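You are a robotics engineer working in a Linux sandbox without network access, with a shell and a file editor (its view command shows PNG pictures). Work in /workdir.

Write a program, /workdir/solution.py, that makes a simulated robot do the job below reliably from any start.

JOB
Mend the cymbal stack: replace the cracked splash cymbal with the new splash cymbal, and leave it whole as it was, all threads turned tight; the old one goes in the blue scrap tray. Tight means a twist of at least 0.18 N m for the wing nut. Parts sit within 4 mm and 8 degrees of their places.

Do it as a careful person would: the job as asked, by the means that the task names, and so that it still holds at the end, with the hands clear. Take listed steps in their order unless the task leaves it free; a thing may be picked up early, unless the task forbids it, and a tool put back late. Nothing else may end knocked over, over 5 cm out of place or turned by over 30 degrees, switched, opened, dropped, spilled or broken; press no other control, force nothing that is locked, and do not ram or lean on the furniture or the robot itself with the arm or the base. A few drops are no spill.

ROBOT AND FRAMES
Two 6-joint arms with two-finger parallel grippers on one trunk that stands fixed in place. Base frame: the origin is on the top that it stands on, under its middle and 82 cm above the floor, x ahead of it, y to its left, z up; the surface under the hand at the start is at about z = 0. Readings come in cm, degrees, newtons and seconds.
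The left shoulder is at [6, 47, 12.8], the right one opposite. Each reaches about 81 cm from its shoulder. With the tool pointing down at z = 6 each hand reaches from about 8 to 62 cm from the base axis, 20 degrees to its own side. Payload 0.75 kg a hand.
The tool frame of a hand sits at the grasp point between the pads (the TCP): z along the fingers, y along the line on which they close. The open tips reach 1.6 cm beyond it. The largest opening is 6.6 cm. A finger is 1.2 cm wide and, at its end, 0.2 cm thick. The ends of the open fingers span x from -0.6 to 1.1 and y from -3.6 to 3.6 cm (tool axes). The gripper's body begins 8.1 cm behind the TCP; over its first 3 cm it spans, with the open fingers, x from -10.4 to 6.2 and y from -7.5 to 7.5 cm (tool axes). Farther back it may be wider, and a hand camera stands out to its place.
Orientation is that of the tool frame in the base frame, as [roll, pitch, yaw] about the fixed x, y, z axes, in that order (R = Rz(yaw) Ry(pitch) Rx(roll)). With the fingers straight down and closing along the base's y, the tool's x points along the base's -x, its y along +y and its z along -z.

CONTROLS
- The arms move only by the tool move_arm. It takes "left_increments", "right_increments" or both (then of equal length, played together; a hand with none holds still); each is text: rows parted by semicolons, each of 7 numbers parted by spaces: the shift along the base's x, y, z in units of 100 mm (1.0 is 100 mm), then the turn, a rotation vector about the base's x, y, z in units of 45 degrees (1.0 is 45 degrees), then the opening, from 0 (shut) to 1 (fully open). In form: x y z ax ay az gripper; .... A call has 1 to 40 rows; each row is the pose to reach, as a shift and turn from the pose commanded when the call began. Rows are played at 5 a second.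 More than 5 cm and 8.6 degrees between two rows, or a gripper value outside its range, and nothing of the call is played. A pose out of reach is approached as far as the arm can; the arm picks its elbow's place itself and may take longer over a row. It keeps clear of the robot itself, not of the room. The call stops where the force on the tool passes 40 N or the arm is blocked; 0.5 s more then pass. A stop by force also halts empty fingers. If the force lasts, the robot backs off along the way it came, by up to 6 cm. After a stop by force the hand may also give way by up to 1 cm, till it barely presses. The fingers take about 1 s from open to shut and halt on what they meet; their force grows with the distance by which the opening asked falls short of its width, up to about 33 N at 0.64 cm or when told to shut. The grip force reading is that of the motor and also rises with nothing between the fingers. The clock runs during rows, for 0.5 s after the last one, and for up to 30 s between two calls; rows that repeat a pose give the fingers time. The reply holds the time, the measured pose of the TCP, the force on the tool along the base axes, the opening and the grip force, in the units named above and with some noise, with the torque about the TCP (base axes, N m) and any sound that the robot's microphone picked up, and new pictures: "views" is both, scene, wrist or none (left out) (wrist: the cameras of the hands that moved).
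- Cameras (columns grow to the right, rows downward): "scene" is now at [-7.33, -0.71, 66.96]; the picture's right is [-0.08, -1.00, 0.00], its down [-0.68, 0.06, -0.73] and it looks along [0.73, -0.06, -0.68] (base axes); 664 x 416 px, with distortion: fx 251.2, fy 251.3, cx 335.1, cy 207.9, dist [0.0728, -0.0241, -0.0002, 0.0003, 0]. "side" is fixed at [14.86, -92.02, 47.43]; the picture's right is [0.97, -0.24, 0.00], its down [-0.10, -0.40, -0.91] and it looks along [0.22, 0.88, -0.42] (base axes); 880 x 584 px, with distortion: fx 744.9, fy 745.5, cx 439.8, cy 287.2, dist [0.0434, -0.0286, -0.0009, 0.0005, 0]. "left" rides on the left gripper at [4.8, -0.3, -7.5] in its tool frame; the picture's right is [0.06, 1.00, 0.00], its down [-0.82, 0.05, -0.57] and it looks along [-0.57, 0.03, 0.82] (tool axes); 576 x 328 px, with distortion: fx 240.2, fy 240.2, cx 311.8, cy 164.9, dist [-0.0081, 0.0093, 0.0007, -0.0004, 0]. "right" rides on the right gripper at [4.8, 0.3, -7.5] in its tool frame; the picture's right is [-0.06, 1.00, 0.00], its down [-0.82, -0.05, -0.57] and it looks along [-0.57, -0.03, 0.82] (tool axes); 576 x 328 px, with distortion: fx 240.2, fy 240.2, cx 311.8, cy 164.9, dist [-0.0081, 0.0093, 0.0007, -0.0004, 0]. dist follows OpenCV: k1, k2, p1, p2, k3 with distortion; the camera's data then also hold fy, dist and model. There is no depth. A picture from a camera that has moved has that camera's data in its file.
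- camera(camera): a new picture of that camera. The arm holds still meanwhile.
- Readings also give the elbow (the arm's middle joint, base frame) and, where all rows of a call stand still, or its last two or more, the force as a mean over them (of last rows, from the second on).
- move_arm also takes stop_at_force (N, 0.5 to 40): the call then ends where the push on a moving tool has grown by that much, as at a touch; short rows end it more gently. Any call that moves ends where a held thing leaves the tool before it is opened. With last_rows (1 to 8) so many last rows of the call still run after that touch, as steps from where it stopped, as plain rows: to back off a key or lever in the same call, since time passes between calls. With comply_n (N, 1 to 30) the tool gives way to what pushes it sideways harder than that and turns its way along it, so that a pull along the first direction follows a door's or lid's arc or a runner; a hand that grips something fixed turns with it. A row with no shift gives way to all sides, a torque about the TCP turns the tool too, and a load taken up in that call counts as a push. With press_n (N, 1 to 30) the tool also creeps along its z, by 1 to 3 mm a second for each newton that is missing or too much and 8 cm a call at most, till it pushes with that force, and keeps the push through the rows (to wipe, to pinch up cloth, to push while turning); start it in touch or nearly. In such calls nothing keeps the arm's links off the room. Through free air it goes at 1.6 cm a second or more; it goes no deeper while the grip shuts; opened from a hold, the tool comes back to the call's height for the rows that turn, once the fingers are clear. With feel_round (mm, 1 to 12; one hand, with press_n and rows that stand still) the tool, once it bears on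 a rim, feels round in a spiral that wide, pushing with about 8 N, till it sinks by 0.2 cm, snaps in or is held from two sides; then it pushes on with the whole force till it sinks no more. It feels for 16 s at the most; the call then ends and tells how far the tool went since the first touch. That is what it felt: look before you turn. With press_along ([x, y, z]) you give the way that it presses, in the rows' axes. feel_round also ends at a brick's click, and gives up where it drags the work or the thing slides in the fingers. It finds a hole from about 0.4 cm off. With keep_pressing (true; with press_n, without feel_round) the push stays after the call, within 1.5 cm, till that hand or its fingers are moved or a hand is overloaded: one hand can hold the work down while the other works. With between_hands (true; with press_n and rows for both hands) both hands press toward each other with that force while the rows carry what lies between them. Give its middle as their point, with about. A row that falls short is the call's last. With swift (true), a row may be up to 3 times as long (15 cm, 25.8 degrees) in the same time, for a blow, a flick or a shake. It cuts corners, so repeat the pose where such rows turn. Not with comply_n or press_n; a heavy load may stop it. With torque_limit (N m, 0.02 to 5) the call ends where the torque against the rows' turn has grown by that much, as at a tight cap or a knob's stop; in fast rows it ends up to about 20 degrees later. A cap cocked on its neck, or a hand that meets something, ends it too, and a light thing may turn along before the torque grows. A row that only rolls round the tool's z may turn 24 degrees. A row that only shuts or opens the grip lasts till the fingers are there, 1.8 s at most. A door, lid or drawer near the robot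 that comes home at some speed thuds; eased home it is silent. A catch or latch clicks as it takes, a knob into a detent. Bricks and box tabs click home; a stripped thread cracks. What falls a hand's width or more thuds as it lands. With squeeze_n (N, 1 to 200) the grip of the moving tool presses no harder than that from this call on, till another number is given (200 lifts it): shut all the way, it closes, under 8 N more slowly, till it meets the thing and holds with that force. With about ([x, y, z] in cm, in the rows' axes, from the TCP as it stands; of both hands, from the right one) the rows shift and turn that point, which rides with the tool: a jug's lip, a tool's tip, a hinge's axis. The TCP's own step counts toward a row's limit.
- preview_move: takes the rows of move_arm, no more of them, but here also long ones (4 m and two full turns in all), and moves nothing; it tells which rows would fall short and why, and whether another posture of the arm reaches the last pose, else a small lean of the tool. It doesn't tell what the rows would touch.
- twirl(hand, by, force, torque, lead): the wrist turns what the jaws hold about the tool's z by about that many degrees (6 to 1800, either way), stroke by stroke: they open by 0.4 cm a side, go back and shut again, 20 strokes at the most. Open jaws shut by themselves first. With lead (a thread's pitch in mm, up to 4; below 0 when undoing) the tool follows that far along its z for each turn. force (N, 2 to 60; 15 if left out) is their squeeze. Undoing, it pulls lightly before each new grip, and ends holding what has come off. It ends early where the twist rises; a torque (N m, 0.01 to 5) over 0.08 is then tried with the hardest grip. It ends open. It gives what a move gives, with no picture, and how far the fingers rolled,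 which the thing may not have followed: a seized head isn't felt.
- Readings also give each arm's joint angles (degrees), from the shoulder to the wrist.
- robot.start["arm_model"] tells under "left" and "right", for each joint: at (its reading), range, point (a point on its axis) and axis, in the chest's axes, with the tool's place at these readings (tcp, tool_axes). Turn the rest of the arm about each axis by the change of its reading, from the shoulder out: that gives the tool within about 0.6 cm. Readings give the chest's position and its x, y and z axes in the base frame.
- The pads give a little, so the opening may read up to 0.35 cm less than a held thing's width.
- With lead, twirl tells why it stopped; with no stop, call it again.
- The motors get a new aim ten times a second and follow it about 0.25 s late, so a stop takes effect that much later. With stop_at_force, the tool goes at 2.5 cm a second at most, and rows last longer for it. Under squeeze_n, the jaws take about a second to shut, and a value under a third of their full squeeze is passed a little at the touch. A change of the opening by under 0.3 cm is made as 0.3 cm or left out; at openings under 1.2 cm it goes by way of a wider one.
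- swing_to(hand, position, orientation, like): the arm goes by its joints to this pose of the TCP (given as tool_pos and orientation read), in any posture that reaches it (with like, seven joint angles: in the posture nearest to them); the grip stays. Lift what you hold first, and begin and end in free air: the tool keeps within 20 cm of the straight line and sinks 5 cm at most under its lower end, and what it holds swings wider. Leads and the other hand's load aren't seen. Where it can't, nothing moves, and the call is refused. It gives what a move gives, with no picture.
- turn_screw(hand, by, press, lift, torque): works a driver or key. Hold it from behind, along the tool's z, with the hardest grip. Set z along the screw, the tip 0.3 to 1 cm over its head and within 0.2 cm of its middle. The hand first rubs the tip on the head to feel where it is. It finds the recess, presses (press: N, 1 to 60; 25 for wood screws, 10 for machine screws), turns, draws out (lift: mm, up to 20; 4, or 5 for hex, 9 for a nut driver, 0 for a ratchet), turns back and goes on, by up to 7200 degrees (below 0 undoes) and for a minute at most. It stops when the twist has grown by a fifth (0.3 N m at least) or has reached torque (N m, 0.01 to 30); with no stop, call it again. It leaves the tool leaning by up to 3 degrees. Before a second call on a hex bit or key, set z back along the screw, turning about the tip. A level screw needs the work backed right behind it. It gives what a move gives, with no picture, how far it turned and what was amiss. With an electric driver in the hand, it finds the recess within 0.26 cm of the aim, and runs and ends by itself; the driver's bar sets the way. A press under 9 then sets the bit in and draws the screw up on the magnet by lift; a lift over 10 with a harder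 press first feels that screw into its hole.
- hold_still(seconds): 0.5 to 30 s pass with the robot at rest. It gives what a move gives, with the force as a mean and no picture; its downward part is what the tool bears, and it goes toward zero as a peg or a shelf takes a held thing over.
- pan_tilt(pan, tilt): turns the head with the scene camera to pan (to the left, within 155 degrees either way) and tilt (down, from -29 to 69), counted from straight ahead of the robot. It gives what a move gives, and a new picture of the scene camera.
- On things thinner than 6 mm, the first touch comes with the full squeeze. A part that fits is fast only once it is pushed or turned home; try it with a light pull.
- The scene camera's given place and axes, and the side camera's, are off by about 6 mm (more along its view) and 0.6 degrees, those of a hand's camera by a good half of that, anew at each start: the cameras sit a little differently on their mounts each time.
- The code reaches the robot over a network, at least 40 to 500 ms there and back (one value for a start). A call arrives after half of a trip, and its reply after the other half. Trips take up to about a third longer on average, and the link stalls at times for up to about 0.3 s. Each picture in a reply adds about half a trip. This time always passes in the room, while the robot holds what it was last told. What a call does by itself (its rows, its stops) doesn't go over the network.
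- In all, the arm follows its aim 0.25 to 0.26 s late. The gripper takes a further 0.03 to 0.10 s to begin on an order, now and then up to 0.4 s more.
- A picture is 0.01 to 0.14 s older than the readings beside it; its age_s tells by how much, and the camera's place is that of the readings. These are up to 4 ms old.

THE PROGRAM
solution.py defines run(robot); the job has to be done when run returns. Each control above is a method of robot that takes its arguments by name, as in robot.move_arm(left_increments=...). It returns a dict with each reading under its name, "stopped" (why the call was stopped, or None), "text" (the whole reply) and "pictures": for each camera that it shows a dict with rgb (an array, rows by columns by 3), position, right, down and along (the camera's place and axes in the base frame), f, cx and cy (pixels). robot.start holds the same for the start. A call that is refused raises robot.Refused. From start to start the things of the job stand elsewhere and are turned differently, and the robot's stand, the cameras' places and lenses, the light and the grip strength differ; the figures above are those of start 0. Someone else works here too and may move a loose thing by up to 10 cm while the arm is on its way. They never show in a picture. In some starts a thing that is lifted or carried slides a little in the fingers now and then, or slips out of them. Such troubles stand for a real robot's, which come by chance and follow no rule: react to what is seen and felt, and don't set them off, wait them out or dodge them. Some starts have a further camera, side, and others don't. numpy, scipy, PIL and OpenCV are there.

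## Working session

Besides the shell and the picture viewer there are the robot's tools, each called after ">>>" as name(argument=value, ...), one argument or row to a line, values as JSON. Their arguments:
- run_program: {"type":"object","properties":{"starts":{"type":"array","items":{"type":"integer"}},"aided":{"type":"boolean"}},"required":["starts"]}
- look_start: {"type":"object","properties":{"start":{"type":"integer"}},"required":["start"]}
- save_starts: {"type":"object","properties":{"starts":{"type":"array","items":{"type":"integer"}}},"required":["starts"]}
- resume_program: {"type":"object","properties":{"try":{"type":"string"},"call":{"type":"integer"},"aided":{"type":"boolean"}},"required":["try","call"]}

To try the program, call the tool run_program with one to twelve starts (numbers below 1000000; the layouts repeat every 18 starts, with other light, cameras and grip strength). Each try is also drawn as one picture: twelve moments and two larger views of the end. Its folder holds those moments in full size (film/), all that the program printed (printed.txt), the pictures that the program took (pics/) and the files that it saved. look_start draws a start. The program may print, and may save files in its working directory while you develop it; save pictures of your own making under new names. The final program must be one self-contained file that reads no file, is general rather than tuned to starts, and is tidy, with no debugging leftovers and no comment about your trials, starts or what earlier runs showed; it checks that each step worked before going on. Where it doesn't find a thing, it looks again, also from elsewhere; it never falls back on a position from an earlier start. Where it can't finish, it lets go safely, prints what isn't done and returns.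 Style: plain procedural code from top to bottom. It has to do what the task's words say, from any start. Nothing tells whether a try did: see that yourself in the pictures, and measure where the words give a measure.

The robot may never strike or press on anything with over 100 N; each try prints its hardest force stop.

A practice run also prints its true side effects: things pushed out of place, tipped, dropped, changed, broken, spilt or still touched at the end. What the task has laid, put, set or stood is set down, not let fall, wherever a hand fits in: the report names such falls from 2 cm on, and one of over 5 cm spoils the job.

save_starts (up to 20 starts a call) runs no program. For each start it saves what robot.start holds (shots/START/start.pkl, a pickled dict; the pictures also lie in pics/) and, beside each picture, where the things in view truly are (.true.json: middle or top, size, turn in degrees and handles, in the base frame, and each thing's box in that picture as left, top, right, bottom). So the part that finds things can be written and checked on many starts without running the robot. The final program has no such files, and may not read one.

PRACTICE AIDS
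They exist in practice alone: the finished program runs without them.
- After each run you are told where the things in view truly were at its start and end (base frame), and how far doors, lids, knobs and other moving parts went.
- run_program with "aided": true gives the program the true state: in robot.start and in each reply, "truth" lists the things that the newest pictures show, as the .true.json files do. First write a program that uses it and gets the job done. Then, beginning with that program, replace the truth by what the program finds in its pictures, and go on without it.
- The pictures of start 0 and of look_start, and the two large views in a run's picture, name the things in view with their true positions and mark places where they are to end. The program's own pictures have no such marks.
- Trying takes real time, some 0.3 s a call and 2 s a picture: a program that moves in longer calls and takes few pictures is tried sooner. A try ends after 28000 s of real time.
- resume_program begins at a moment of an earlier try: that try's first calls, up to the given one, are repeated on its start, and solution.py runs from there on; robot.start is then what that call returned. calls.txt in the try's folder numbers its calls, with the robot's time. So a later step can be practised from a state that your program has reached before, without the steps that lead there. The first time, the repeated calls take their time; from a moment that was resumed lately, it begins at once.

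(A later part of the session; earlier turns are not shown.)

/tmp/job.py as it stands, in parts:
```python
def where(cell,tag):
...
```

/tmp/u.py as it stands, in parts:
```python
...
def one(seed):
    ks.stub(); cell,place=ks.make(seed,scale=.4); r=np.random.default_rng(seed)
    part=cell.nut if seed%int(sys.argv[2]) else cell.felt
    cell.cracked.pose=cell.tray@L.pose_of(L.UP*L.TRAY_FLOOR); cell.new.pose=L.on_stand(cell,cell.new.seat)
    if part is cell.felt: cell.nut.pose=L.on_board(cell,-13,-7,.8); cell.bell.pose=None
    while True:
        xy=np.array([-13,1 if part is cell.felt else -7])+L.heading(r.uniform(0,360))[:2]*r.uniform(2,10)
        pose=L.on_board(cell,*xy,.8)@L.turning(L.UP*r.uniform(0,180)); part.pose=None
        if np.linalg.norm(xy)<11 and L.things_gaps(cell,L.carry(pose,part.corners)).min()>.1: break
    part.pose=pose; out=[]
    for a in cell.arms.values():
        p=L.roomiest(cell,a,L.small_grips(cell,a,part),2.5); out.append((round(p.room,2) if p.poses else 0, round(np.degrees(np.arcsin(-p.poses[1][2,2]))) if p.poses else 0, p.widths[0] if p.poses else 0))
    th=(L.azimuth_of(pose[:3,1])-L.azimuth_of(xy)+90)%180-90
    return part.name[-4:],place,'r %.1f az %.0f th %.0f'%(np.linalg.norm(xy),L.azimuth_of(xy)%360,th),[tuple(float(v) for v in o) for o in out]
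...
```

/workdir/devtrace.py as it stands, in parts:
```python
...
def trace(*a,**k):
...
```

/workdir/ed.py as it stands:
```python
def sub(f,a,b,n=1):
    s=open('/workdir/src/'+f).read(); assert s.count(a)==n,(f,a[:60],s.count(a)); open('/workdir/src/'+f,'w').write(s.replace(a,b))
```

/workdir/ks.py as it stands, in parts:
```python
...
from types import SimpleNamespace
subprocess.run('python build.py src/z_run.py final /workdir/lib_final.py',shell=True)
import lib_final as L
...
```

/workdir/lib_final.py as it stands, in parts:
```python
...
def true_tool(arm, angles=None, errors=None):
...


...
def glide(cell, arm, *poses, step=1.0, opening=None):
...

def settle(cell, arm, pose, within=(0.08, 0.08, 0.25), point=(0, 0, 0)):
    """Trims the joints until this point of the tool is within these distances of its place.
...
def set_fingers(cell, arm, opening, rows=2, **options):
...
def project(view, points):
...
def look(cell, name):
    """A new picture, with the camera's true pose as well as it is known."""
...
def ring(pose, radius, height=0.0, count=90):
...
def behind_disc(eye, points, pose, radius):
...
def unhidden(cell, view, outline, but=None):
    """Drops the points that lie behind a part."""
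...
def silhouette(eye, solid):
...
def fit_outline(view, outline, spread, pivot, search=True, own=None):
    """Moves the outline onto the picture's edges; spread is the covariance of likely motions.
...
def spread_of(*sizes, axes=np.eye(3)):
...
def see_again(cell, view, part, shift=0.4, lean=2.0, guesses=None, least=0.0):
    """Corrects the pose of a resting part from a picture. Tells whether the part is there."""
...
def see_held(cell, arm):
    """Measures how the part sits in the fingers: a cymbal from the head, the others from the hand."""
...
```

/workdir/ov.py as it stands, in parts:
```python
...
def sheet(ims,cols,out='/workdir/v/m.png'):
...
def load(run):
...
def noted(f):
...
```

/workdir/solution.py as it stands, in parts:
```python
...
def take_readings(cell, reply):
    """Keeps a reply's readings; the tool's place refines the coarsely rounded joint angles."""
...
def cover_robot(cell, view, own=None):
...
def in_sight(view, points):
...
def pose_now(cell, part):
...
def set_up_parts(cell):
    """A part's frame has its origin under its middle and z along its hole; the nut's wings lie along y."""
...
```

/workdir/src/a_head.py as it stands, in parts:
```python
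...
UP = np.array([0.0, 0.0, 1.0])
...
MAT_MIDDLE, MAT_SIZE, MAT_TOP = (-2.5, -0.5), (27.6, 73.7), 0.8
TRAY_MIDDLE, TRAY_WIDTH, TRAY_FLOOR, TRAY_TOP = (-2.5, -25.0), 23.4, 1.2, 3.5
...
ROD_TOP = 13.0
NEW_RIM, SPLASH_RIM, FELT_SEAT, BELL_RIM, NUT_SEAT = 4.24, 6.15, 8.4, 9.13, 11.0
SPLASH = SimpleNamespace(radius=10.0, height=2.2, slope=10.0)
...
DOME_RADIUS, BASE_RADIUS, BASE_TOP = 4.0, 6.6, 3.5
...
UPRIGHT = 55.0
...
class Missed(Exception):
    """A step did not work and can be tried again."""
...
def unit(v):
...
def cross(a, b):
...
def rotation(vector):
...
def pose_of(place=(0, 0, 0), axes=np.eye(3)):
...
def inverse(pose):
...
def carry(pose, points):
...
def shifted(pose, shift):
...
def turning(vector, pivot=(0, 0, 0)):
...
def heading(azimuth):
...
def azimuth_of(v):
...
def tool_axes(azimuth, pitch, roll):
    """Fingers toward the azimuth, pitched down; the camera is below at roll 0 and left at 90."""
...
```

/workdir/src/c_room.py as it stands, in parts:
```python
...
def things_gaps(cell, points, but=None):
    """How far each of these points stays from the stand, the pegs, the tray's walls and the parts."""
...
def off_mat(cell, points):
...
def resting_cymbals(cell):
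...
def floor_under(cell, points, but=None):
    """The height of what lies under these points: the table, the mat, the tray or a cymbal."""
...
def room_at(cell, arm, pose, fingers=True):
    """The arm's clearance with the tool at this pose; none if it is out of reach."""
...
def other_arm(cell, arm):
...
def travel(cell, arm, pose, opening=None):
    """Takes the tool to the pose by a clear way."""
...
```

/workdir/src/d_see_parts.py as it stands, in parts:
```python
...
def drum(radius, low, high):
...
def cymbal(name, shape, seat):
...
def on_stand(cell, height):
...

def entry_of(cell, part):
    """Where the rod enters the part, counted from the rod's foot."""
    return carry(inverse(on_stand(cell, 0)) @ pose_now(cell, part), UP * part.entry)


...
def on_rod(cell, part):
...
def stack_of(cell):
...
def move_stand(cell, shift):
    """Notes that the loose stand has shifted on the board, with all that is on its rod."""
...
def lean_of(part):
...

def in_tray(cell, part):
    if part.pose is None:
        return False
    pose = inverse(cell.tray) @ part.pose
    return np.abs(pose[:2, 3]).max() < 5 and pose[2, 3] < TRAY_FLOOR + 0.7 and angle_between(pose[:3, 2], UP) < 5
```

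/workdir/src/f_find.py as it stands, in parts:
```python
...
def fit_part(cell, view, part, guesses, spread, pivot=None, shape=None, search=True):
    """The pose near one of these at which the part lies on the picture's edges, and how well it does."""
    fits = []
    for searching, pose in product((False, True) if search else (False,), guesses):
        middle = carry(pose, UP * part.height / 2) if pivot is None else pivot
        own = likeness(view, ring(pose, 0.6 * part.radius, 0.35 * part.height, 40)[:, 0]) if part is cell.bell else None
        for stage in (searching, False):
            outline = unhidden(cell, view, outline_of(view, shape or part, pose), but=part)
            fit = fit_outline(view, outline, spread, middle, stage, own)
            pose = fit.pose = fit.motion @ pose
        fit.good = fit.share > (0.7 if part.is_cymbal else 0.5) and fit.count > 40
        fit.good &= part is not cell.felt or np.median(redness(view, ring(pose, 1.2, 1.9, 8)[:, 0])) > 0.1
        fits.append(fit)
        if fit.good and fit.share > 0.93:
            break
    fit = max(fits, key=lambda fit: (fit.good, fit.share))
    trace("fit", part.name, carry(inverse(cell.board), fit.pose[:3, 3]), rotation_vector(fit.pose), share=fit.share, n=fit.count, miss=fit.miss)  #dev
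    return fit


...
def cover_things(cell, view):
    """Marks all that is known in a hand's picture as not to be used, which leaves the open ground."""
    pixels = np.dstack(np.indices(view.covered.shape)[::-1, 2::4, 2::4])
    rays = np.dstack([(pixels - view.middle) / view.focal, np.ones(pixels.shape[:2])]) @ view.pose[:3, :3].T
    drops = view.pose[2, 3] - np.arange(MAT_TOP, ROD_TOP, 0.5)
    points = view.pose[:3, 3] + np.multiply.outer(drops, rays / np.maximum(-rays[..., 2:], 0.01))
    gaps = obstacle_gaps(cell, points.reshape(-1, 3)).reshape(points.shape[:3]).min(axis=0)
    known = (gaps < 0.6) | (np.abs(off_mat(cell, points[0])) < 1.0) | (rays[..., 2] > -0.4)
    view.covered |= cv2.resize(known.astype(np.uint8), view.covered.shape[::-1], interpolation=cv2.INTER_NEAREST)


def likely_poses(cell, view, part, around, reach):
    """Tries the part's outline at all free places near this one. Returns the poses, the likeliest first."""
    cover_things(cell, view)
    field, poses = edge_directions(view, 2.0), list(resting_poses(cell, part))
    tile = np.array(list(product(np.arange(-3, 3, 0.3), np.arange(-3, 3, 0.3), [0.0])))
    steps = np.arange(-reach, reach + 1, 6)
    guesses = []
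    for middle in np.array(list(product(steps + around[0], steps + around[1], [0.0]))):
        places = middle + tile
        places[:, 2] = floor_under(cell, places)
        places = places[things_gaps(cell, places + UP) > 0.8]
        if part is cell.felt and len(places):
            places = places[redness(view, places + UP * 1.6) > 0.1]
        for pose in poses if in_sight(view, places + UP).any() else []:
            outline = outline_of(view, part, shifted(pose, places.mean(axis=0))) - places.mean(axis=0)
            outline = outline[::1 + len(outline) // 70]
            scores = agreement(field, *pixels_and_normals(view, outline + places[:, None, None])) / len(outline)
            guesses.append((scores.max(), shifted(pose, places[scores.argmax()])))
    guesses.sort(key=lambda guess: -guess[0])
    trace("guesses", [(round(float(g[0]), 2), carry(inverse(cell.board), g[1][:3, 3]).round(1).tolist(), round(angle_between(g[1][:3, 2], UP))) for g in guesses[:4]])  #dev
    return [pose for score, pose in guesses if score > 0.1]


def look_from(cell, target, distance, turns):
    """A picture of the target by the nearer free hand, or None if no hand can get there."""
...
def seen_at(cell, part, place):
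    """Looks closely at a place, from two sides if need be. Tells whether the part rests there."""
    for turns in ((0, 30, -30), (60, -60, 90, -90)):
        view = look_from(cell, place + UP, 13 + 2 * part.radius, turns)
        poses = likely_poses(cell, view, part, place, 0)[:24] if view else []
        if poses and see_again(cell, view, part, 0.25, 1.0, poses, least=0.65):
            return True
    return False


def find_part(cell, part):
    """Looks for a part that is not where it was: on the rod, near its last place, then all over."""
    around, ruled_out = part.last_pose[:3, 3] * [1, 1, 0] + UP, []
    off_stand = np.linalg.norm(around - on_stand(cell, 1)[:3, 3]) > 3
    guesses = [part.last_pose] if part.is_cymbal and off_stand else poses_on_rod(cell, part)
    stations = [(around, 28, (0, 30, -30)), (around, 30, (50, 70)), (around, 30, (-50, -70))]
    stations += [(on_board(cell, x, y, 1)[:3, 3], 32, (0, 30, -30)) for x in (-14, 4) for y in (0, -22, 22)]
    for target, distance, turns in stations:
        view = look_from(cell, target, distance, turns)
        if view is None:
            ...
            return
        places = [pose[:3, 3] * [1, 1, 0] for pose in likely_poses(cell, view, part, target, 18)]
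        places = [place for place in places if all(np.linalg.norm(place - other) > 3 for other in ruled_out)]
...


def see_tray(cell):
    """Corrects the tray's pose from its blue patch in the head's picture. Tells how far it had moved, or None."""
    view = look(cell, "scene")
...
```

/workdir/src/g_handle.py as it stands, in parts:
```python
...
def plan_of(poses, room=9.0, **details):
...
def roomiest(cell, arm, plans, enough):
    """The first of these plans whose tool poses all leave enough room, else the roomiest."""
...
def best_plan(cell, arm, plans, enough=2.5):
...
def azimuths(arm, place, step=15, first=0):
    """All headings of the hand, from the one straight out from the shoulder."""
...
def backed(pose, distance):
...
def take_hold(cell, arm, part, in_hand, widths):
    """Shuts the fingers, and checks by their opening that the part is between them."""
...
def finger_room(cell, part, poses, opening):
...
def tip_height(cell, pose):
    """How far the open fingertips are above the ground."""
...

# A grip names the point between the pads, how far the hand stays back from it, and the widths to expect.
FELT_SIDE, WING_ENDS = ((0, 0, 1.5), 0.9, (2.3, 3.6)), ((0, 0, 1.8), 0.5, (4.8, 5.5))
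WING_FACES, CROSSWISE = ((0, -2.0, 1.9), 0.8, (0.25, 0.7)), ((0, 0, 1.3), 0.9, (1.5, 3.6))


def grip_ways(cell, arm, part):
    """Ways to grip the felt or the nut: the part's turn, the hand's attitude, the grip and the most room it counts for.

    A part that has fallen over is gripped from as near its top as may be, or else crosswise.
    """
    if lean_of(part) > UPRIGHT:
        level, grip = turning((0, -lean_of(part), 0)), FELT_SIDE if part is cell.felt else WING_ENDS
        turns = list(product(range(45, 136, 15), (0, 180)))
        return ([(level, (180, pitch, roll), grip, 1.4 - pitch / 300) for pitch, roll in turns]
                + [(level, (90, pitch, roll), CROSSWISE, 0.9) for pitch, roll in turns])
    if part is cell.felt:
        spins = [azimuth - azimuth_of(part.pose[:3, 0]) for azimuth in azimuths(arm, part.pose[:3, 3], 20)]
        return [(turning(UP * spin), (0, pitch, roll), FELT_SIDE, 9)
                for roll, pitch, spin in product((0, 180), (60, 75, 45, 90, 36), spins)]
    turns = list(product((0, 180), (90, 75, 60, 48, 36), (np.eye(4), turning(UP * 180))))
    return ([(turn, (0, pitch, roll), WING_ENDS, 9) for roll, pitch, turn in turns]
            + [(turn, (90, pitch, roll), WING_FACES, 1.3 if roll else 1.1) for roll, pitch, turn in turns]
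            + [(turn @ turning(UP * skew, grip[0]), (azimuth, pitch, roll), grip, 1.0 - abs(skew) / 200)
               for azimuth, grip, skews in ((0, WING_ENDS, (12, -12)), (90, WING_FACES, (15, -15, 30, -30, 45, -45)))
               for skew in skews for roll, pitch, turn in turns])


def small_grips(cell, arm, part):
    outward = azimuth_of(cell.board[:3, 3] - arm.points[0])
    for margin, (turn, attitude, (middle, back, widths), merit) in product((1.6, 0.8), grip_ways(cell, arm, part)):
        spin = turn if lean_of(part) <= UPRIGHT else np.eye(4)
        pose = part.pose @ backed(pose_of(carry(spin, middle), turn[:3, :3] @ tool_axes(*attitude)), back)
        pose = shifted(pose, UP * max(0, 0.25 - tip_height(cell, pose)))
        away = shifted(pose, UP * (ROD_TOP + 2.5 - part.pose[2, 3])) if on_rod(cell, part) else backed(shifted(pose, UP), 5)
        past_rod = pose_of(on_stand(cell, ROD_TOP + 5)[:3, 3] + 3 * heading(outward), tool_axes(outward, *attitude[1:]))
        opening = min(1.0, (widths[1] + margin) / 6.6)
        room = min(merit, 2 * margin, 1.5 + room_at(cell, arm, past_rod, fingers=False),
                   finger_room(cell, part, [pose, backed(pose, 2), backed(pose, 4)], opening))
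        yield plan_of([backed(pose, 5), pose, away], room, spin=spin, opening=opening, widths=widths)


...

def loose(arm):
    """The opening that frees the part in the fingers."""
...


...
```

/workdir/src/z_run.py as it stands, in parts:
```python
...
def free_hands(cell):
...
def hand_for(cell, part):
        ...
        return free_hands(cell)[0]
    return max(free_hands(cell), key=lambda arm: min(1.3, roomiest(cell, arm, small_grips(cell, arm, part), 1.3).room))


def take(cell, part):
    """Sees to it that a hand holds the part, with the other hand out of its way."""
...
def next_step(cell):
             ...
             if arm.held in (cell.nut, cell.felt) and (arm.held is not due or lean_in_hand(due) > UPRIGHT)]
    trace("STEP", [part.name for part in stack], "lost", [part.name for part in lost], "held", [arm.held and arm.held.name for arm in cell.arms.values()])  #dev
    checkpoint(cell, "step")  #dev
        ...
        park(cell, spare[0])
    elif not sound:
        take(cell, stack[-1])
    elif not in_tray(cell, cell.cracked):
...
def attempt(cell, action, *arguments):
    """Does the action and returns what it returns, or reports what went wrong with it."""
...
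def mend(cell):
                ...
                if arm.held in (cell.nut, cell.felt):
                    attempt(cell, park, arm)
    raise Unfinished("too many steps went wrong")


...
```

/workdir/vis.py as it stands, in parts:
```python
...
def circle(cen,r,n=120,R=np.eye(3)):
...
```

```bash
cd /workdir && python - <<'E'
s=open('src/g_handle.py').read()
a=s.index('# A grip names the point'); b=s.index('def loose(arm)')
new='''# A grip names the point between the pads, how far the hand stays back from it, and the widths to expect.
FELT_SIDE, FELT_TIPS = ((0, 0, 1.5), 0.9, (2.3, 3.6)), ((0, 0, 1.4), 1.3, (2.3, 3.6))
WING_ENDS, WING_FACES = ((0, 0, 1.8), 0.5, (4.8, 5.5)), ((0, -2.0, 1.9), 0.8, (0.25, 0.7))
CROSSWISE = ((0, 0, 1.3), 0.9, (1.5, 3.6))


def grip_ways(cell, arm, part):
    """Ways to grip the felt or the nut: the part's turn, the hand's attitude, the grip and the most room it counts for.

    A part that has fallen over is gripped from as near its top as may be, or else crosswise. In a tight
    place the hand may come askew: the part then turns a little as the fingers shut.
    """
    if lean_of(part) > UPRIGHT:
        level, grip = turning((0, -lean_of(part), 0)), FELT_SIDE if part is cell.felt else WING_ENDS
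        turns = list(product(range(45, 136, 15), (0, 180)))
        return ([(level, (180, pitch, roll), grip, 1.4 - pitch / 300) for pitch, roll in turns]
                + [(level, (90, pitch, roll), CROSSWISE, 0.9) for pitch, roll in turns])
    if part is cell.felt:
        spins = [turning(UP * (azimuth - azimuth_of(part.pose[:3, 0]))) for azimuth in azimuths(arm, part.pose[:3, 3], 10)]
        return ([(spin, (0, pitch, roll), FELT_SIDE, 9)
                 for roll, pitch, spin in product((0, 180), (60, 75, 45, 90), spins[::2])]
                + [(spin @ turning((skew, 0, 0), FELT_TIPS[0]), (0, pitch, 0), FELT_TIPS, 1.2 - abs(skew) / 100)
                   for skew, pitch, spin in product((0, 15, -15), (60, 48, 36), spins)])
    turns = list(product((0, 180), (90, 75, 60, 48, 36), (np.eye(4), turning(UP * 180))))
    return ([(turn, (0, pitch, roll), WING_ENDS, 9 if pitch > 40 else 1.4) for roll, pitch, turn in turns]
            + [(turn, (90, pitch, roll), WING_FACES, 1.3 if roll else 1.1) for roll, pitch, turn in turns]
            + [(turn @ turning(UP * skew, grip[0]), (azimuth, pitch, roll), grip, 1.0 - abs(skew) / 200)
               for azimuth, grip, skews in ((0, WING_ENDS, (12, -12)), (90, WING_FACES, (15, -15, 30, -30, 45, -45)))
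               for skew in skews for roll, pitch, turn in turns])


def way_out(cell, part, pose):
    """The hand's way from this grip into the open: up the rod, or out from under the cymbals' rims and back."""
    if on_rod(cell, part):
        return [shifted(pose, UP * (ROD_TOP + 2.5 - part.pose[2, 3]))]
    outward = (carry(part.pose, UP * part.height / 2) - on_stand(cell, 0)[:3, 3]) * [1, 1, 0]
    lacking = SPLASH.radius + part.radius + 1.2 - np.linalg.norm(outward) if part.pose[2, 3] < SPLASH_RIM else 0
    raised = shifted(pose, UP * 0.8 + unit(outward) * max(0, lacking))
    return [shifted(pose, UP * 0.8), raised, backed(raised, 2.5), backed(raised, 5)]


def small_grips(cell, arm, part):
    outward = azimuth_of(cell.board[:3, 3] - arm.points[0])
    for margin, (turn, attitude, (middle, back, widths), merit) in product((1.6, 0.8), grip_ways(cell, arm, part)):
        spin = turn if lean_of(part) <= UPRIGHT else np.eye(4)
        pose = part.pose @ backed(pose_of(carry(spin, middle), turn[:3, :3] @ tool_axes(*attitude)), back)
        pose = shifted(pose, UP * max(0, 0.25 - tip_height(cell, pose)))
        opening, away = min(1.0, (widths[1] + margin) / 6.6), way_out(cell, part, pose)
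        room = min(merit, 2 * margin, finger_room(cell, part, [pose, backed(pose, 2), backed(pose, 4)], opening))
        if room > 0:
            past_rod = pose_of(on_stand(cell, ROD_TOP + 5)[:3, 3] + 3 * heading(outward), tool_axes(outward, *attitude[1:]))
            carried = np.vstack([carry(other @ inverse(pose) @ part.pose, part.hull) for other in away[-2:]])
            room = min(room, 1.5 + room_at(cell, arm, past_rod, fingers=False), 3 * things_gaps(cell, carried, but=part).min())
            yield plan_of([backed(pose, 5), pose] + away, room, spin=spin, opening=opening, widths=widths)


def pick_small(cell, arm, part):
    plan = best_plan(cell, arm, small_grips(cell, arm, part))
    expected = part.pose
    travel(cell, arm, plan.poses[0], plan.opening)
    if not see_again(cell, look(cell, arm.name), part):
        part.pose = None
        raise Missed(f"the {part.name} is not where it was")
    if np.linalg.norm(part.pose[:3, 3] - expected[:3, 3]) > 0.8:
        raise Missed(f"the {part.name} has moved")
    hover, grip = (part.pose @ inverse(expected) @ pose for pose in plan.poses[:2])
    glide(cell, arm, backed(grip, 2.5), grip, step=0.6)
    settle(cell, arm, grip, (0.12, 0.12, 0.2))
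    set_fingers(cell, arm, min(plan.opening, (plan.widths[1] + 0.4) / 6.6))
    away, step = way_out(cell, part, true_tool(arm)), 0.3 if on_rod(cell, part) else 0.5
    in_hand, middle = inverse(true_tool(arm)) @ part.pose @ plan.spin, UP * part.height / 2
    if part is cell.felt and in_hand[2, 2] > 0:
        in_hand = in_hand @ turning((0, 180, 0), middle)
    if not take_hold(cell, arm, part, shifted(in_hand, carry(in_hand, middle) * [0, -1, 0]), plan.widths):
        glide(cell, arm, hover)
        raise Missed(f"the fingers missed the {part.name}")
    glide(cell, arm, *away, step=step)
    see_held(cell, arm)


'''
open('src/g_handle.py','w').write(s[:a]+new+s[b:])
E
sed -i 's/(cell.arms.values()):/(cell.arms.values() if part is cell.nut else [cell.arms["left"]]):/; s/>.1: break/>.4: break/' /tmp/u.py; grep -n "for a in" /tmp/u.py;  time python /tmp/u.py 80 2 2>&1 | tail -40 | cut -c1-200
```

```text
15:    for a in cell.arms.values():
felt (33.3, -5) r 9.5 az 194 th 30 [(0.73, 46.0, 2.3), (0.7, 60.0, 2.3)]
 nut (33.3, 5) r 9.1 az 231 th 81 [(0.0, 0.0, 0.0), (0.0, 0.0, 0.0)]
felt (28.3, 0) r 10.4 az 199 th 2 [(0.77, 60.0, 2.3), (0.76, 60.0, 2.3)]
 nut (38.3, -5) r 8.9 az 235 th -58 [(0.0, 0.0, 0.0), (0.78, 60.0, 0.25)]
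 nut (33.3, 5) r 9.0 az 247 th 85 [(0.0, 0.0, 0.0), (0.0, 0.0, 0.0)]
felt (33.3, -5) r 9.8 az 217 th 61 [(0.0, 0.0, 0.0), (0.0, 0.0, 0.0)]
 nut (33.3, 5) r 9.2 az 212 th -67 [(0.0, 0.0, 0.0), (0.77, 48.0, 4.8)]
 nut (38.3, -10) r 8.8 az 238 th 54 [(0.0, 0.0, 0.0), (0.78, 60.0, 0.25)]
felt (33.3, -5) r 9.8 az 220 th 8 [(0.0, 0.0, 0.0), (0.76, 60.0, 2.3)]
felt (28.3, 0) r 9.0 az 193 th -17 [(0.0, 0.0, 0.0), (0.64, 60.0, 2.3)]
felt (28.3, 0) r 10.1 az 193 th -78 [(0.76, 60.0, 2.3), (0.74, 60.0, 2.3)]
felt (33.3, -5) r 10.0 az 198 th 32 [(0.0, 0.0, 0.0), (0.76, 60.0, 2.3)]
felt (28.3, 0) r 9.0 az 181 th -83 [(0.0, 0.0, 0.0), (0.0, 0.0, 0.0)]
felt (33.3, -5) r 10.5 az 198 th 68 [(0.0, 0.0, 0.0), (0.7, 60.0, 2.3)]
 nut (33.3, 5) r 8.8 az 216 th -58 [(0.78, 48.0, 0.25), (0.78, 48.0, 0.25)]
[0.   0.61 0.76 0.82 1.1 ]
real	0m56.093s
user	1m47.852s
sys	0m0.184s
```

```bash
cd /workdir && python - <<'E'
from ed import sub
sub('z_run.py','''    return max(free_hands(cell), key=lambda arm: min(1.3, roomiest(cell, arm, small_grips(cell, arm, part), 1.3).room))
''','''    best = max(free_hands(cell), key=lambda arm: min(1.3, roomiest(cell, arm, small_grips(cell, arm, part), 1.3).room))
    return next((arm for arm in (best, other_arm(cell, best)) if roomiest(cell, arm, small_grips(cell, arm, part), 0.7).poses), best)
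''')
sub('z_run.py','''    trace("STEP",''','''    strays = [part for part in (cell.nut, cell.felt) if lies_on_something(cell, part)]
    trace("STEP",''')
sub('z_run.py','''    elif not sound:
''','''    elif strays:
        take(cell, strays[0])
    elif not sound:
''')
sub('z_run.py','''                    attempt(cell, park, arm)
''','''                    attempt(cell, park, arm)
            see_stand(cell)
''')
sub('d_see_parts.py','''def in_tray(cell, part):
''','''def lies_on_something(cell, part):
    """Tells whether the nut or the felt has come to rest on a cymbal or in the tray."""
    return part.pose is not None and not on_rod(cell, part) and floor_under(cell, middle_of(part, part.pose)) > MAT_TOP


def in_tray(cell, part):
''')
sub('d_see_parts.py','''def entry_of(cell, part):
''','''def middle_of(part, pose):
    return carry(pose, UP * part.height / 2)


def entry_of(cell, part):
''')
sub('g_handle.py','(carry(part.pose, UP * part.height / 2) - on_stand','(middle_of(part, part.pose) - on_stand')
sub('f_find.py','carry(pose, UP * part.height / 2) if pivot','middle_of(part, pose) if pivot')
sub('f_find.py','''    """Marks all that is known in a hand's picture as not to be used, which leaves the open ground."""''','''    """Marks the known things in a hand's picture as not to be used, which leaves the open ground and the cymbals."""''')
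sub('f_find.py','''    known = (gaps < 0.6) | (np.abs(off_mat(cell, points[0])) < 1.0) | (rays[..., 2] > -0.4)
''','''    known = (gaps < 0.6) | (np.abs(off_mat(cell, points[0])) < 1.0)
    for part in resting_cymbals(cell):
        known &= ~behind_disc(view.pose[:3, 3], points[0].reshape(-1, 3), part.pose, part.radius + 1).reshape(known.shape)
    known |= rays[..., 2] > -0.4
''')
sub('f_find.py','''    for middle in np.array(list(product(steps + around[0], steps + around[1], [0.0]))):
        places = middle + tile
        places[:, 2] = floor_under(cell, places)
        places = places[things_gaps(cell, places + UP) > 0.8]
''','''    for middle in np.array(list(product(steps + around[0], steps + around[1], [0.0, ROD_TOP]))):
        places = middle + tile
        places[:, 2] = floor_under(cell, places)
        places = places[(things_gaps(cell, places + UP) > 0.7) & ((places[:, 2] > TRAY_FLOOR) == (middle[2] > 0))]
''')
sub('f_find.py','''            guesses.append((scores.max(), shifted(pose, places[scores.argmax()])))
''','''            guesses.append((scores.max(), ground_at(cell, places[scores.argmax()]) @ pose))
''')
sub('f_find.py','''def likely_poses(cell''','''def ground_at(cell, place):
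    """The pose of the surface at this place, which slopes on a cymbal."""
    ways = np.array([heading(azimuth) for azimuth in (0, 90, 180, 270)])
    rises = floor_under(cell, place + UP + 0.1 * ways) - place[2]
    slope = np.where(np.abs(rises) < 0.05, rises / 0.2, 0) @ ways
    return pose_of(place, rotation(np.degrees(cross(slope, UP))))


def likely_poses(cell''')
sub('f_find.py','''        view = look_from(cell, place + UP, 13''','''        view = look_from(cell, place, 13''')
sub('f_find.py','''        places = [pose[:3, 3] * [1, 1, 0] for pose in likely''','''        places = [middle_of(part, pose) for pose in likely''')
sub('f_find.py','''def see_tray(cell):
''','''def see_stand(cell):
    """Looks whether the loose stand has been shifted, by its base and the rims of the cymbals on it."""
    view, foot = look(cell, "scene"), on_stand(cell, 0)
    rims = [ring(part.pose, part.radius) for part in stack_of(cell) if part.is_cymbal]
    outline = unhidden(cell, view, np.vstack([ring(foot, BASE_RADIUS, BASE_TOP)] + rims))
    fit = fit_outline(view, outline, spread_of(0.6, 0.6, 0.01, 0.01, 0.01, 0.01), foot[:3, 3])
    shift = (inverse(foot) @ fit.motion @ foot)[:2, 3]
    trace("stand", shift, share=fit.share, n=fit.count)  #dev
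    if fit.share > 0.7 and fit.count > 40 and np.linalg.norm(shift) > 0.25:
        move_stand(cell, shift)


def see_tray(cell):
''')
E
./mk; sed -n '/^def move_stand/,/^def lean_of/p' src/d_see_parts.py
```

```text
def move_stand(cell, shift):
    """Notes that the loose stand has shifted on the board, with all that is on its rod."""
    trace("STAND", cell.stand, shift)  #dev
    for part in stack_of(cell):
        part.pose = shifted(part.pose, cell.board[:3, :2] @ shift)
    cell.stand = cell.stand + shift


def lean_of(part):
```

```bash
cd /workdir && python - <<'E'
from ed import sub
sub('d_see_parts.py','''    for part in stack_of(cell):
        part.pose = shifted(part.pose, cell.board[:3, :2] @ shift)
    cell.stand = cell.stand + shift
''','''    stack, cell.stand = stack_of(cell), cell.stand + shift
    for part in stack:
        part.pose = shifted(part.pose, -cell.board[:3, :2] @ entry_of(cell, part)[:2])
''')
sub('f_find.py','''    view, foot = look(cell, "scene"), on_stand(cell, 0)
''','''    move_stand(cell, np.zeros(2))
    view, foot = look(cell, "scene"), on_stand(cell, 0)
''')
E
./mk; cat > /tmp/a.py <<'E'
import sys,os; sys.path.insert(0,'/workdir'); os.chdir('/tmp')
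from ov import *
import solution as S
out=[]
for run in sorted(glob.glob('/workdir/runs/069_start14[0345]')+glob.glob('/workdir/runs/067_start12[4-7]')):
    L={n:d for n,name,kw,d in load(run.split('/')[-1])}
    S0=next(t for t in L[0]['truth'] if t['name']=='cymbal stand')['centre']
    cps={int(f.split('/c_')[1].split('_')[0]):f for f in glob.glob(run+'/c_*')}
    rows=[]
    for f in sorted(glob.glob(run+'/n_*')):
        n=int(f.split('/n_')[1][:4]); v,name,pose,t,board=noted(f)
        if v.shade.shape[1]!=664: continue
        k=max(c for c in cps if c<=n); cell=SimpleNamespace(**pickle.load(open(cps[k],'rb'))[1]); take_readings(cell,L[n])
        st=[t for t in L[n]['truth'] if t['name']=='cymbal stand']
        res=[]; S.look=lambda c,nm:v; S.trace=lambda *a,**k: a[0]=='stand' and res.append((a[1],k))
        s0=cell.stand.copy(); S.see_stand(cell)
        true=np.array(st[0]['centre'][:2])-S0[:2] if st else np.full(2,np.nan)
        rows.append(f"{n}:{len([p for p in stack_of(cell) if p.is_cymbal])} t{true.round(1)} e{(s0+res[0][0]-true).round(2)} {res[0][1]['share']:.2f}/{res[0][1]['n']}")
    print(run[-12:],' | '.join(rows[:3]+rows[3:][-5:]))
E
python /tmp/a.py 2>&1 | tail -20 | cut -c1-520
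```

```text
Traceback (most recent call last):
  File "/tmp/a.py", line 13, in <module>
    k=max(c for c in cps if c<=n); cell=SimpleNamespace(**pickle.load(open(cps[k],'rb'))[1]); take_readings(cell,L[n])
                                                                                              ~~~~~~~~~~~~~^^^^^^^^^^^
  File "/workdir/solution.py", line 225, in take_readings
    angles = np.array(reply[arm.name + "_joint angles"])[JOINTS]
                      ~~~~~^^^^^^^^^^^^^^^^^^^^^^^^^^^^
KeyError: 'left_joint angles'
```

```bash
cd /workdir && sed -i "s/take_readings(cell,L\[n\])/take_readings(cell,L[max(m for m in L if m<=n and 'left_joint angles' in L[m])])/" /tmp/a.py; python /tmp/a.py 2>&1 | tail -20 | cut -c1-520
```

```text
067_start124 187:0 t[0. 0.] e[-1.38  0.23] 0.95/37 | 190:0 t[0. 0.] e[-0.97  0.11] 0.74/67 | 203:0 t[0. 0.] e[-0.93  0.1 ] 0.74/67 | 269:1 t[0. 0.] e[0.03 0.14] 0.99/69 | 282:2 t[0. 0.] e[0.14 0.07] 0.92/165 | 475:2 t[0. 0.] e[ 0.08 -0.01] 0.92/165 | 475:2 t[0. 0.] e[ 0.08 -0.01] 0.92/165 | 475:2 t[0. 0.] e[ 0.08 -0.01] 0.92/165
067_start125 187:0 t[0. 0.] e[-1.45 -0.18] 1.00/36 | 190:0 t[0. 0.] e[-1.  -0.2] 0.70/63 | 203:0 t[0. 0.] e[-1.02 -0.19] 0.76/68 | 264:1 t[0. 0.] e[-0.07  0.05] 0.99/73 | 279:2 t[0. 0.] e[-0.01 -0.01] 0.97/174 | 459:2 t[0. 0.] e[-0.06 -0.02] 0.97/174 | 459:2 t[0. 0.] e[-0.06 -0.02] 0.97/174 | 459:2 t[0. 0.] e[-0.06 -0.02] 0.97/174
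067_start126 189:0 t[0. 0.] e[-1.64  0.38] 1.00/43 | 192:0 t[0. 0.] e[-1.51  0.29] 0.74/67 | 205:0 t[0. 0.] e[-1.09  0.22] 0.71/64 | 300:1 t[0. 0.] e[0.02 0.1 ] 0.98/53 | 307:1 t[0. 0.] e[-0.    0.11] 0.96/67 | 533:2 t[0. 0.] e[-0.02 -0.08] 0.92/165 | 533:2 t[0. 0.] e[-0.02 -0.08] 0.92/165 | 533:2 t[0. 0.] e[-0.02 -0.08] 0.92/165
067_start127 195:0 t[0. 0.] e[-1.68 -0.35] 1.00/43 | 198:0 t[0. 0.] e[-1.03 -0.27] 0.67/60 | 211:0 t[0. 0.] e[-0.92 -0.23] 0.66/59 | 282:1 t[0. 0.] e[-0.08  0.04] 0.99/69 | 296:2 t[0. 0.] e[0.05 0.03] 0.94/169 | 485:2 t[0. 0.] e[-0.05  0.05] 0.94/170 | 485:2 t[0. 0.] e[-0.05  0.05] 0.94/170 | 485:2 t[0. 0.] e[-0.05  0.05] 0.94/170
069_start140 
069_start143 194:0 t[ 0.  -0.1] e[-1.4  -0.08] 0.95/36 | 197:0 t[ 0.  -0.1] e[-0.9  -0.09] 0.68/61 | 208:0 t[ 0.  -0.1] e[-0.93 -0.09] 0.73/66 | 283:1 t[0. 0.] e[-0.05  0.04] 1.00/74 | 297:2 t[0. 0.] e[-0.13 -0.05] 0.91/152 | 303:2 t[0. 0.] e[-0.12 -0.05] 0.90/150 | 309:2 t[0. 0.] e[-0.03  0.03] 0.78/131 | 315:2 t[0. 0.] e[ 0.04 -0.03] 0.84/152
069_start144 185:0 t[0. 0.] e[-1.6   0.37] 1.00/43 | 188:0 t[0. 0.] e[-1.36  0.26] 0.61/55 | 199:0 t[0. 0.] e[-1.03  0.2 ] 0.69/62 | 204:0 t[0. 0.] e[-1.6   0.33] 0.75/47 | 220:0 t[0. 0.] e[-1.61  0.31] 1.00/41 | 226:0 t[0. 0.] e[-1.64  0.29] 1.00/30 | 259:1 t[0. 0.] e[-0.02  0.06] 0.95/53 | 263:1 t[0. 0.] e[-0.05  0.07] 0.97/65
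069_start145 197:0 t[0. 0.] e[-1.68 -0.3 ] 0.95/40 | 200:0 t[0. 0.] e[-1.07 -0.26] 0.66/59 | 211:0 t[0. 0.] e[-1.13 -0.26] 0.62/56 | 274:1 t[0. 0.] e[-0.06  0.04] 0.97/62 | 286:2 t[0. 0.] e[-0.05 -0.03] 0.89/161 | 505:2 t[0. 0.] e[-0.15 -0.03] 0.93/168 | 505:2 t[0. 0.] e[-0.15 -0.03] 0.93/168 | 505:2 t[0. 0.] e[-0.15 -0.03] 0.93/168
```

```bash
cd /workdir && python - <<'E'
from ed import sub
sub('f_find.py','''    outline = unhidden(cell, view, np.vstack([ring(foot, BASE_RADIUS, BASE_TOP)] + rims))
''','''    base = silhouette(carry(inverse(foot), view.pose[:3, 3]), drum(BASE_RADIUS, MAT_TOP, BASE_TOP))
    outline = unhidden(cell, view, np.vstack([carry(foot, base[::2])] + rims))
''')
E
./mk;  python /tmp/a.py 2>&1 | tail -20 | cut -c1-420
```

```text
067_start124 187:0 t[0. 0.] e[ 0.03 -0.03] 0.97/60 | 190:0 t[0. 0.] e[ 0.   -0.01] 0.57/72 | 203:0 t[0. 0.] e[ 0.   -0.02] 0.57/73 | 269:1 t[0. 0.] e[0.03 0.14] 0.99/69 | 282:2 t[0. 0.] e[0.14 0.07] 0.92/165 | 475:2 t[0. 0.] e[ 0.08 -0.01] 0.92/165 | 475:2 t[0. 0.] e[ 0.08 -0.01] 0.92/165 | 475:2 t[0. 0.] e[ 0.08 -0.01] 0.92/165
067_start125 187:0 t[0. 0.] e[-0.08 -0.1 ] 1.00/57 | 190:0 t[0. 0.] e[-0.15 -0.06] 0.58/74 | 203:0 t[0. 0.] e[-0.15 -0.08] 0.61/78 | 264:1 t[0. 0.] e[-0.07  0.05] 0.99/73 | 279:2 t[0. 0.] e[-0.01 -0.01] 0.97/174 | 459:2 t[0. 0.] e[-0.06 -0.02] 0.97/174 | 459:2 t[0. 0.] e[-0.06 -0.02] 0.97/174 | 459:2 t[0. 0.] e[-0.06 -0.02] 0.97/174
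067_start126 189:0 t[0. 0.] e[-0.03  0.01] 0.99/66 | 192:0 t[0. 0.] e[-0.1  0. ] 0.65/82 | 205:0 t[0. 0.] e[-0.11  0.01] 0.65/82 | 300:1 t[0. 0.] e[0.02 0.11] 0.98/60 | 307:1 t[0. 0.] e[0.   0.11] 0.96/74 | 533:2 t[0. 0.] e[-0.03 -0.07] 0.92/172 | 533:2 t[0. 0.] e[-0.03 -0.07] 0.92/172 | 533:2 t[0. 0.] e[-0.03 -0.07] 0.92/172
067_start127 195:0 t[0. 0.] e[-0.07 -0.04] 0.98/65 | 198:0 t[0. 0.] e[-0.11 -0.05] 0.60/76 | 211:0 t[0. 0.] e[-0.12 -0.06] 0.57/73 | 282:1 t[0. 0.] e[-0.08  0.04] 0.99/69 | 296:2 t[0. 0.] e[0.05 0.03] 0.94/169 | 485:2 t[0. 0.] e[-0.05  0.05] 0.94/170 | 485:2 t[0. 0.] e[-0.05  0.05] 0.94/170 | 485:2 t[0. 0.] e[-0.05  0.05] 0.94/170
069_start140 
069_start143 194:0 t[ 0.  -0.1] e[0.01 0.01] 0.88/52 | 197:0 t[ 0.  -0.1] e[-0.86 -0.08] 0.71/89 | 208:0 t[ 0.  -0.1] e[-0.86 -0.07] 0.75/94 | 283:1 t[0. 0.] e[-0.05  0.04] 1.00/74 | 297:2 t[0. 0.] e[-0.13 -0.05] 0.91/152 | 303:2 t[0. 0.] e[-0.12 -0.05] 0.90/150 | 309:2 t[0. 0.] e[-0.03  0.03] 0.78/131 | 315:2 t[0. 0.] e[ 0.04 -0.03] 0.84/152
069_start144 185:0 t[0. 0.] e[0.   0.01] 0.95/63 | 188:0 t[0. 0.] e[-0.03  0.04] 0.54/68 | 199:0 t[0. 0.] e[-0.03  0.01] 0.57/72 | 204:0 t[0. 0.] e[-0.03  0.02] 0.67/61 | 220:0 t[0. 0.] e[0.   0.02] 0.95/62 | 226:0 t[0. 0.] e[0.01 0.03] 0.88/46 | 259:1 t[0. 0.] e[-0.03  0.06] 0.95/58 | 263:1 t[0. 0.] e[-0.05  0.07] 0.97/70
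069_start145 197:0 t[0. 0.] e[-0.03 -0.02] 0.98/64 | 200:0 t[0. 0.] e[-0.06 -0.03] 0.60/76 | 211:0 t[0. 0.] e[-0.06 -0.03] 0.59/75 | 274:1 t[0. 0.] e[-0.06  0.04] 0.97/68 | 286:2 t[0. 0.] e[-0.05 -0.03] 0.90/167 | 505:2 t[0. 0.] e[-0.14 -0.03] 0.94/175 | 505:2 t[0. 0.] e[-0.14 -0.03] 0.94/175 | 505:2 t[0. 0.] e[-0.14 -0.03] 0.94/175
```

```bash
cd /workdir && python - <<'E'
from ed import sub
sub('f_find.py','''    base = silhouette(carry(inverse(foot), view.pose[:3, 3]), drum(BASE_RADIUS, MAT_TOP, BASE_TOP))
    outline = unhidden(cell, view, np.vstack([carry(foot, base[::2])] + rims))
''','''    base = ring(foot, BASE_RADIUS, MAT_TOP, 120)
    near_side = base[(base[:, 0] - foot[:3, 3]) @ unit(foot[:3, 3]) < -1]
    outline = unhidden(cell, view, np.vstack([near_side] + rims))
''')
sub('f_find.py','''fit.share > 0.7 and fit.count > 40 and np.linalg.norm(shift) > 0.25''','''fit.share > 0.8 and fit.count > 40 and np.linalg.norm(shift) > 0.25''')
E
./mk;  python /tmp/a.py 2>&1 | tail -20 | cut -c1-220
cat > /tmp/b.py <<'E'
import sys,os,time; sys.path.insert(0,'/workdir'); os.chdir('/tmp')
from ov import *
import solution as S
for run in sys.argv[1:]:
    run=glob.glob('/workdir/runs/'+run)[0]
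    L={n:d for n,name,kw,d in load(run.split('/')[-1])}
    cps={int(f.split('/c_')[1].split('_')[0]):f for f in glob.glob(run+'/c_*')}; shown=0
    for f in sorted(glob.glob(run+'/n_*again*')):
        n=int(f.split('/n_')[1][:4]); v,name,pose,t,board=noted(f)
        k=max(c for c in cps if c<n); cell=SimpleNamespace(**pickle.load(open(cps[k],'rb'))[1]); take_readings(cell,L[max(m for m in L if m<=n and 'left_joint angles' in L[m])])
        fresh=SimpleNamespace(); set_up_parts(fresh)
        for a,b in zip(cell.parts,fresh.parts): vars(a).update(vars(b))
        part=next(p for p in cell.parts if p.name==name)
        if pose_now(cell,part) is not None or v.shade.shape[1]!=576 or shown>=4: continue
        v.covered[:]=0; cover_robot(cell,v,min(cell.arms.values(),key=lambda a:np.linalg.norm(true_tool(a)[:3,3]-v.pose[:3,3])))
        S0=np.array(next(t for t in L[0]['truth'] if t['name']=='cymbal stand')['centre'])*[1,1,0]
        true=np.array(t['centre'])-S0; g=[]; S.trace=lambda *a,**k: a[0]=='guesses' and g.append(a[1])
        t0=time.time(); P=S.likely_poses(cell,v,part,carry(cell.board,true),18); shown+=1
        print(run[-12:],n,name[-4:],'true',true,t['tilt'],bool(in_sight(v,carry(cell.board,true))),g[0][:2],'%.0fs'%(time.time()-t0))
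E
python /tmp/b.py 069_start139 069_start140 069_start136 069_start137 069_start144 069_start145 069_start141 069_start138 2>&1 | cut -c1-200
```

```text
067_start124 187:0 t[0. 0.] e[ 0.03 -0.01] 1.00/55 | 190:0 t[0. 0.] e[0.01 0.  ] 1.00/55 | 203:0 t[0. 0.] e[ 0.02 -0.  ] 1.00/55 | 269:1 t[0. 0.] e[0.03 0.14] 0.99/69 | 282:2 t[0. 0.] e[0.14 0.07] 0.92/165 | 475:2 t[0. 0
067_start125 187:0 t[0. 0.] e[-0.08 -0.1 ] 1.00/54 | 190:0 t[0. 0.] e[-0.11 -0.05] 0.93/50 | 203:0 t[0. 0.] e[-0.11 -0.07] 1.00/54 | 264:1 t[0. 0.] e[-0.07  0.05] 0.99/73 | 279:2 t[0. 0.] e[-0.01 -0.01] 0.97/174 | 459:2 
067_start126 189:0 t[0. 0.] e[-0.03  0.  ] 1.00/55 | 192:0 t[0. 0.] e[-0.05 -0.01] 1.00/55 | 205:0 t[0. 0.] e[-0.05 -0.  ] 1.00/55 | 300:1 t[0. 0.] e[0.02 0.1 ] 0.98/60 | 307:1 t[0. 0.] e[0.   0.11] 0.96/74 | 533:2 t[0. 
067_start127 195:0 t[0. 0.] e[-0.07 -0.06] 1.00/54 | 198:0 t[0. 0.] e[-0.06 -0.04] 1.00/54 | 211:0 t[0. 0.] e[-0.07 -0.05] 1.00/54 | 282:1 t[0. 0.] e[-0.08  0.04] 0.99/69 | 296:2 t[0. 0.] e[0.05 0.03] 0.94/169 | 485:2 t[
069_start140 
069_start143 194:0 t[ 0.  -0.1] e[0.01 0.01] 0.92/49 | 197:0 t[ 0.  -0.1] e[0.01 0.03] 0.91/48 | 208:0 t[ 0.  -0.1] e[0.01 0.02] 0.92/49 | 283:1 t[0. 0.] e[-0.05  0.04] 1.00/74 | 297:2 t[0. 0.] e[-0.13 -0.05] 0.91/152 | 
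069_start144 185:0 t[0. 0.] e[ 0. -0.] 1.00/54 | 188:0 t[0. 0.] e[-0.02  0.02] 1.00/54 | 199:0 t[0. 0.] e[-0.01  0.01] 1.00/54 | 204:0 t[0. 0.] e[-0.02 -0.  ] 0.98/53 | 220:0 t[0. 0.] e[-0.  0.] 1.00/54 | 226:0 t[0. 0.] 
069_start145 197:0 t[0. 0.] e[-0.03 -0.02] 1.00/54 | 200:0 t[0. 0.] e[-0.04 -0.02] 1.00/54 | 211:0 t[0. 0.] e[-0.05 -0.02] 1.00/54 | 274:1 t[0. 0.] e[-0.05  0.04] 0.97/69 | 286:2 t[0. 0.] e[-0.05 -0.03] 0.90/168 | 505:2 
069_start139 251 felt true [-9.2  0.2  7.6] 9 False [(0.53, [-8.3, -1.3, 2.5], 90), (0.52, [-9.9, -3.1, 2.5], 90)] 0s
069_start139 253 felt true [-9.2  0.2  7.6] 9 True [(0.99, [-9.2, 0.2, 6.5], 10), (0.67, [-8.8, -0.4, 8.3], 99)] 0s
069_start139 255 felt true [-9.2  0.2  7.6] 9 True [(0.76, [-10.4, -3.7, 2.5], 90), (0.62, [-10.2, -3.4, 2.5], 90)] 0s
069_start139 257 felt true [-9.2  0.2  7.6] 9 True [(0.91, [-9.5, 0.5, 6.5], 10), (0.88, [-11.0, 1.1, 7.9], 80)] 0s
069_start140 154  nut true [-5.7  1.1 10.9] 11 False [(0.39, [-7.2, 6.8, 2.5], 114), (0.36, [-11.0, 4.4, 2.5], 114)] 19s
069_start140 158  nut true [-5.7  1.1 10.9] 11 False [(0.5, [-5.5, 4.3, 8.6], 124), (0.48, [2.1, 17.0, 2.5], 114)] 18s
069_start140 161  nut true [-5.7  1.1 10.9] 11 False [(0.52, [0.9, 9.3, 2.5], 114), (0.45, [11.7, -6.5, 2.5], 114)] 17s
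069_start140 165  nut true [-5.7  1.1 10.9] 11 False [(0.73, [3.6, -7.3, 2.5], 114), (0.73, [-7.2, -4.3, 2.5], 114)] 24s
069_start136 299  nut true [-6.9 -4.2  2.2] 0 True [(0.64, [0.0, -6.9, 8.6], 124), (0.56, [6.1, -18.7, 3.2], 104)] 24s
069_start136 301  nut true [-6.9 -4.2  2.2] 0 False [(0.73, [-6.9, -4.2, 0.8], 0), (0.6, [-6.9, -4.2, 0.8], 0)] 21s
069_start137 153  nut true [-12.3  -6.8   2.2] 0 True [(0.56, [-12.3, -7.1, 0.8], 0), (0.56, [-12.6, -8.6, 2.5], 114)] 20s
069_start137 155  nut true [-12.3  -6.8   2.2] 0 True [(0.68, [-12.3, -6.8, 0.8], 0), (0.66, [-12.3, -6.8, 0.8], 0)] 17s
069_start144 274  nut true [-9.1 -1.4  2.2] 0 True [(0.85, [10.0, 7.1, 2.5], 114), (0.82, [9.9, 7.1, 2.5], 114)] 28s
069_start144 276  nut true [-9.1 -1.4  2.2] 0 True [(0.53, [-9.1, -1.4, 0.8], 0), (0.51, [-9.1, -1.4, 0.8], 0)] 13s
069_start145 158  nut true [-13.1  -9.2   1.9] 114 True [(0.7, [-7.4, -4.4, 2.5], 114), (0.7, [-3.7, 7.2, 2.5], 114)] 26s
069_start145 160  nut true [-13.1  -9.2   1.9] 114 True [(0.63, [-13.1, -10.4, 2.5], 114), (0.56, [-14.0, -10.3, 2.5], 114)] 19s
069_start145 301  nut true [ 3.8 49.5  1.1] 114 True [(0.6, [4.4, 48.4, 1.7], 114), (0.59, [2.9, 49.5, 0.0], 0)] 22s
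069_start145 303  nut true [ 3.8 49.5  1.1] 114 True [(0.63, [4.4, 48.4, 1.7], 114), (0.53, [3.8, 48.0, 1.7], 114)] 19s
069_start141 176 felt true [-13.4   0.2   2. ] 0 True [(1.34, [-13.4, 0.2, 0.8], 0), (0.82, [-14.3, -1.1, 2.5], 90)] 0s
069_start141 178 felt true [-13.4   0.2   2. ] 0 True [(1.26, [-13.4, 0.2, 0.8], 0), (0.78, [-14.5, -1.0, 2.5], 90)] 0s
069_start138 159  nut true [-12.1   7.8   1.9] 114 False [(0.76, [5.3, 15.6, 2.5], 114), (0.71, [-7.1, 1.7, 11.0], 107)] 26s
069_start138 162  nut true [-12.1   7.8   1.9] 114 True [(0.63, [-10.9, 8.1, 2.5], 114), (0.45, [1.4, 16.8, 2.5], 114)] 18s
069_start138 307  nut true [ 4.1 50.3  1.1] 114 True [(0.7, [3.8, 49.1, 1.7], 114), (0.57, [3.5, 49.4, 1.7], 114)] 21s
069_start138 309  nut true [ 4.1 50.3  1.1] 114 True [(0.68, [4.1, 49.1, 1.7], 114), (0.59, [4.1, 48.8, 1.7], 114)] 18s
```

```bash
cd /workdir && python - <<'E'
import cv2,glob,numpy as np
from ov import *
fs=[f for f in sorted(glob.glob('/workdir/runs/069_start140/n_*again*'))][1:10]
ims=[]
for f in fs:
    v,name,pose,t,board=noted(f); im=(np.clip(v.shade,0,1)**.8*255).astype(np.uint8)[:,:,::-1].copy()
    u,w=project(v,carry(board,[-5.7,1.1,10.9])); cv2.circle(im,(int(u),int(w)),40,(255,0,255),1); cv2.putText(im,f[-20:-10],(3,14),0,.5,(255,255,255),1); ims.append(cv2.resize(im,(460,262)))
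sheet(ims,3)
E
```

```text
(no output)
```

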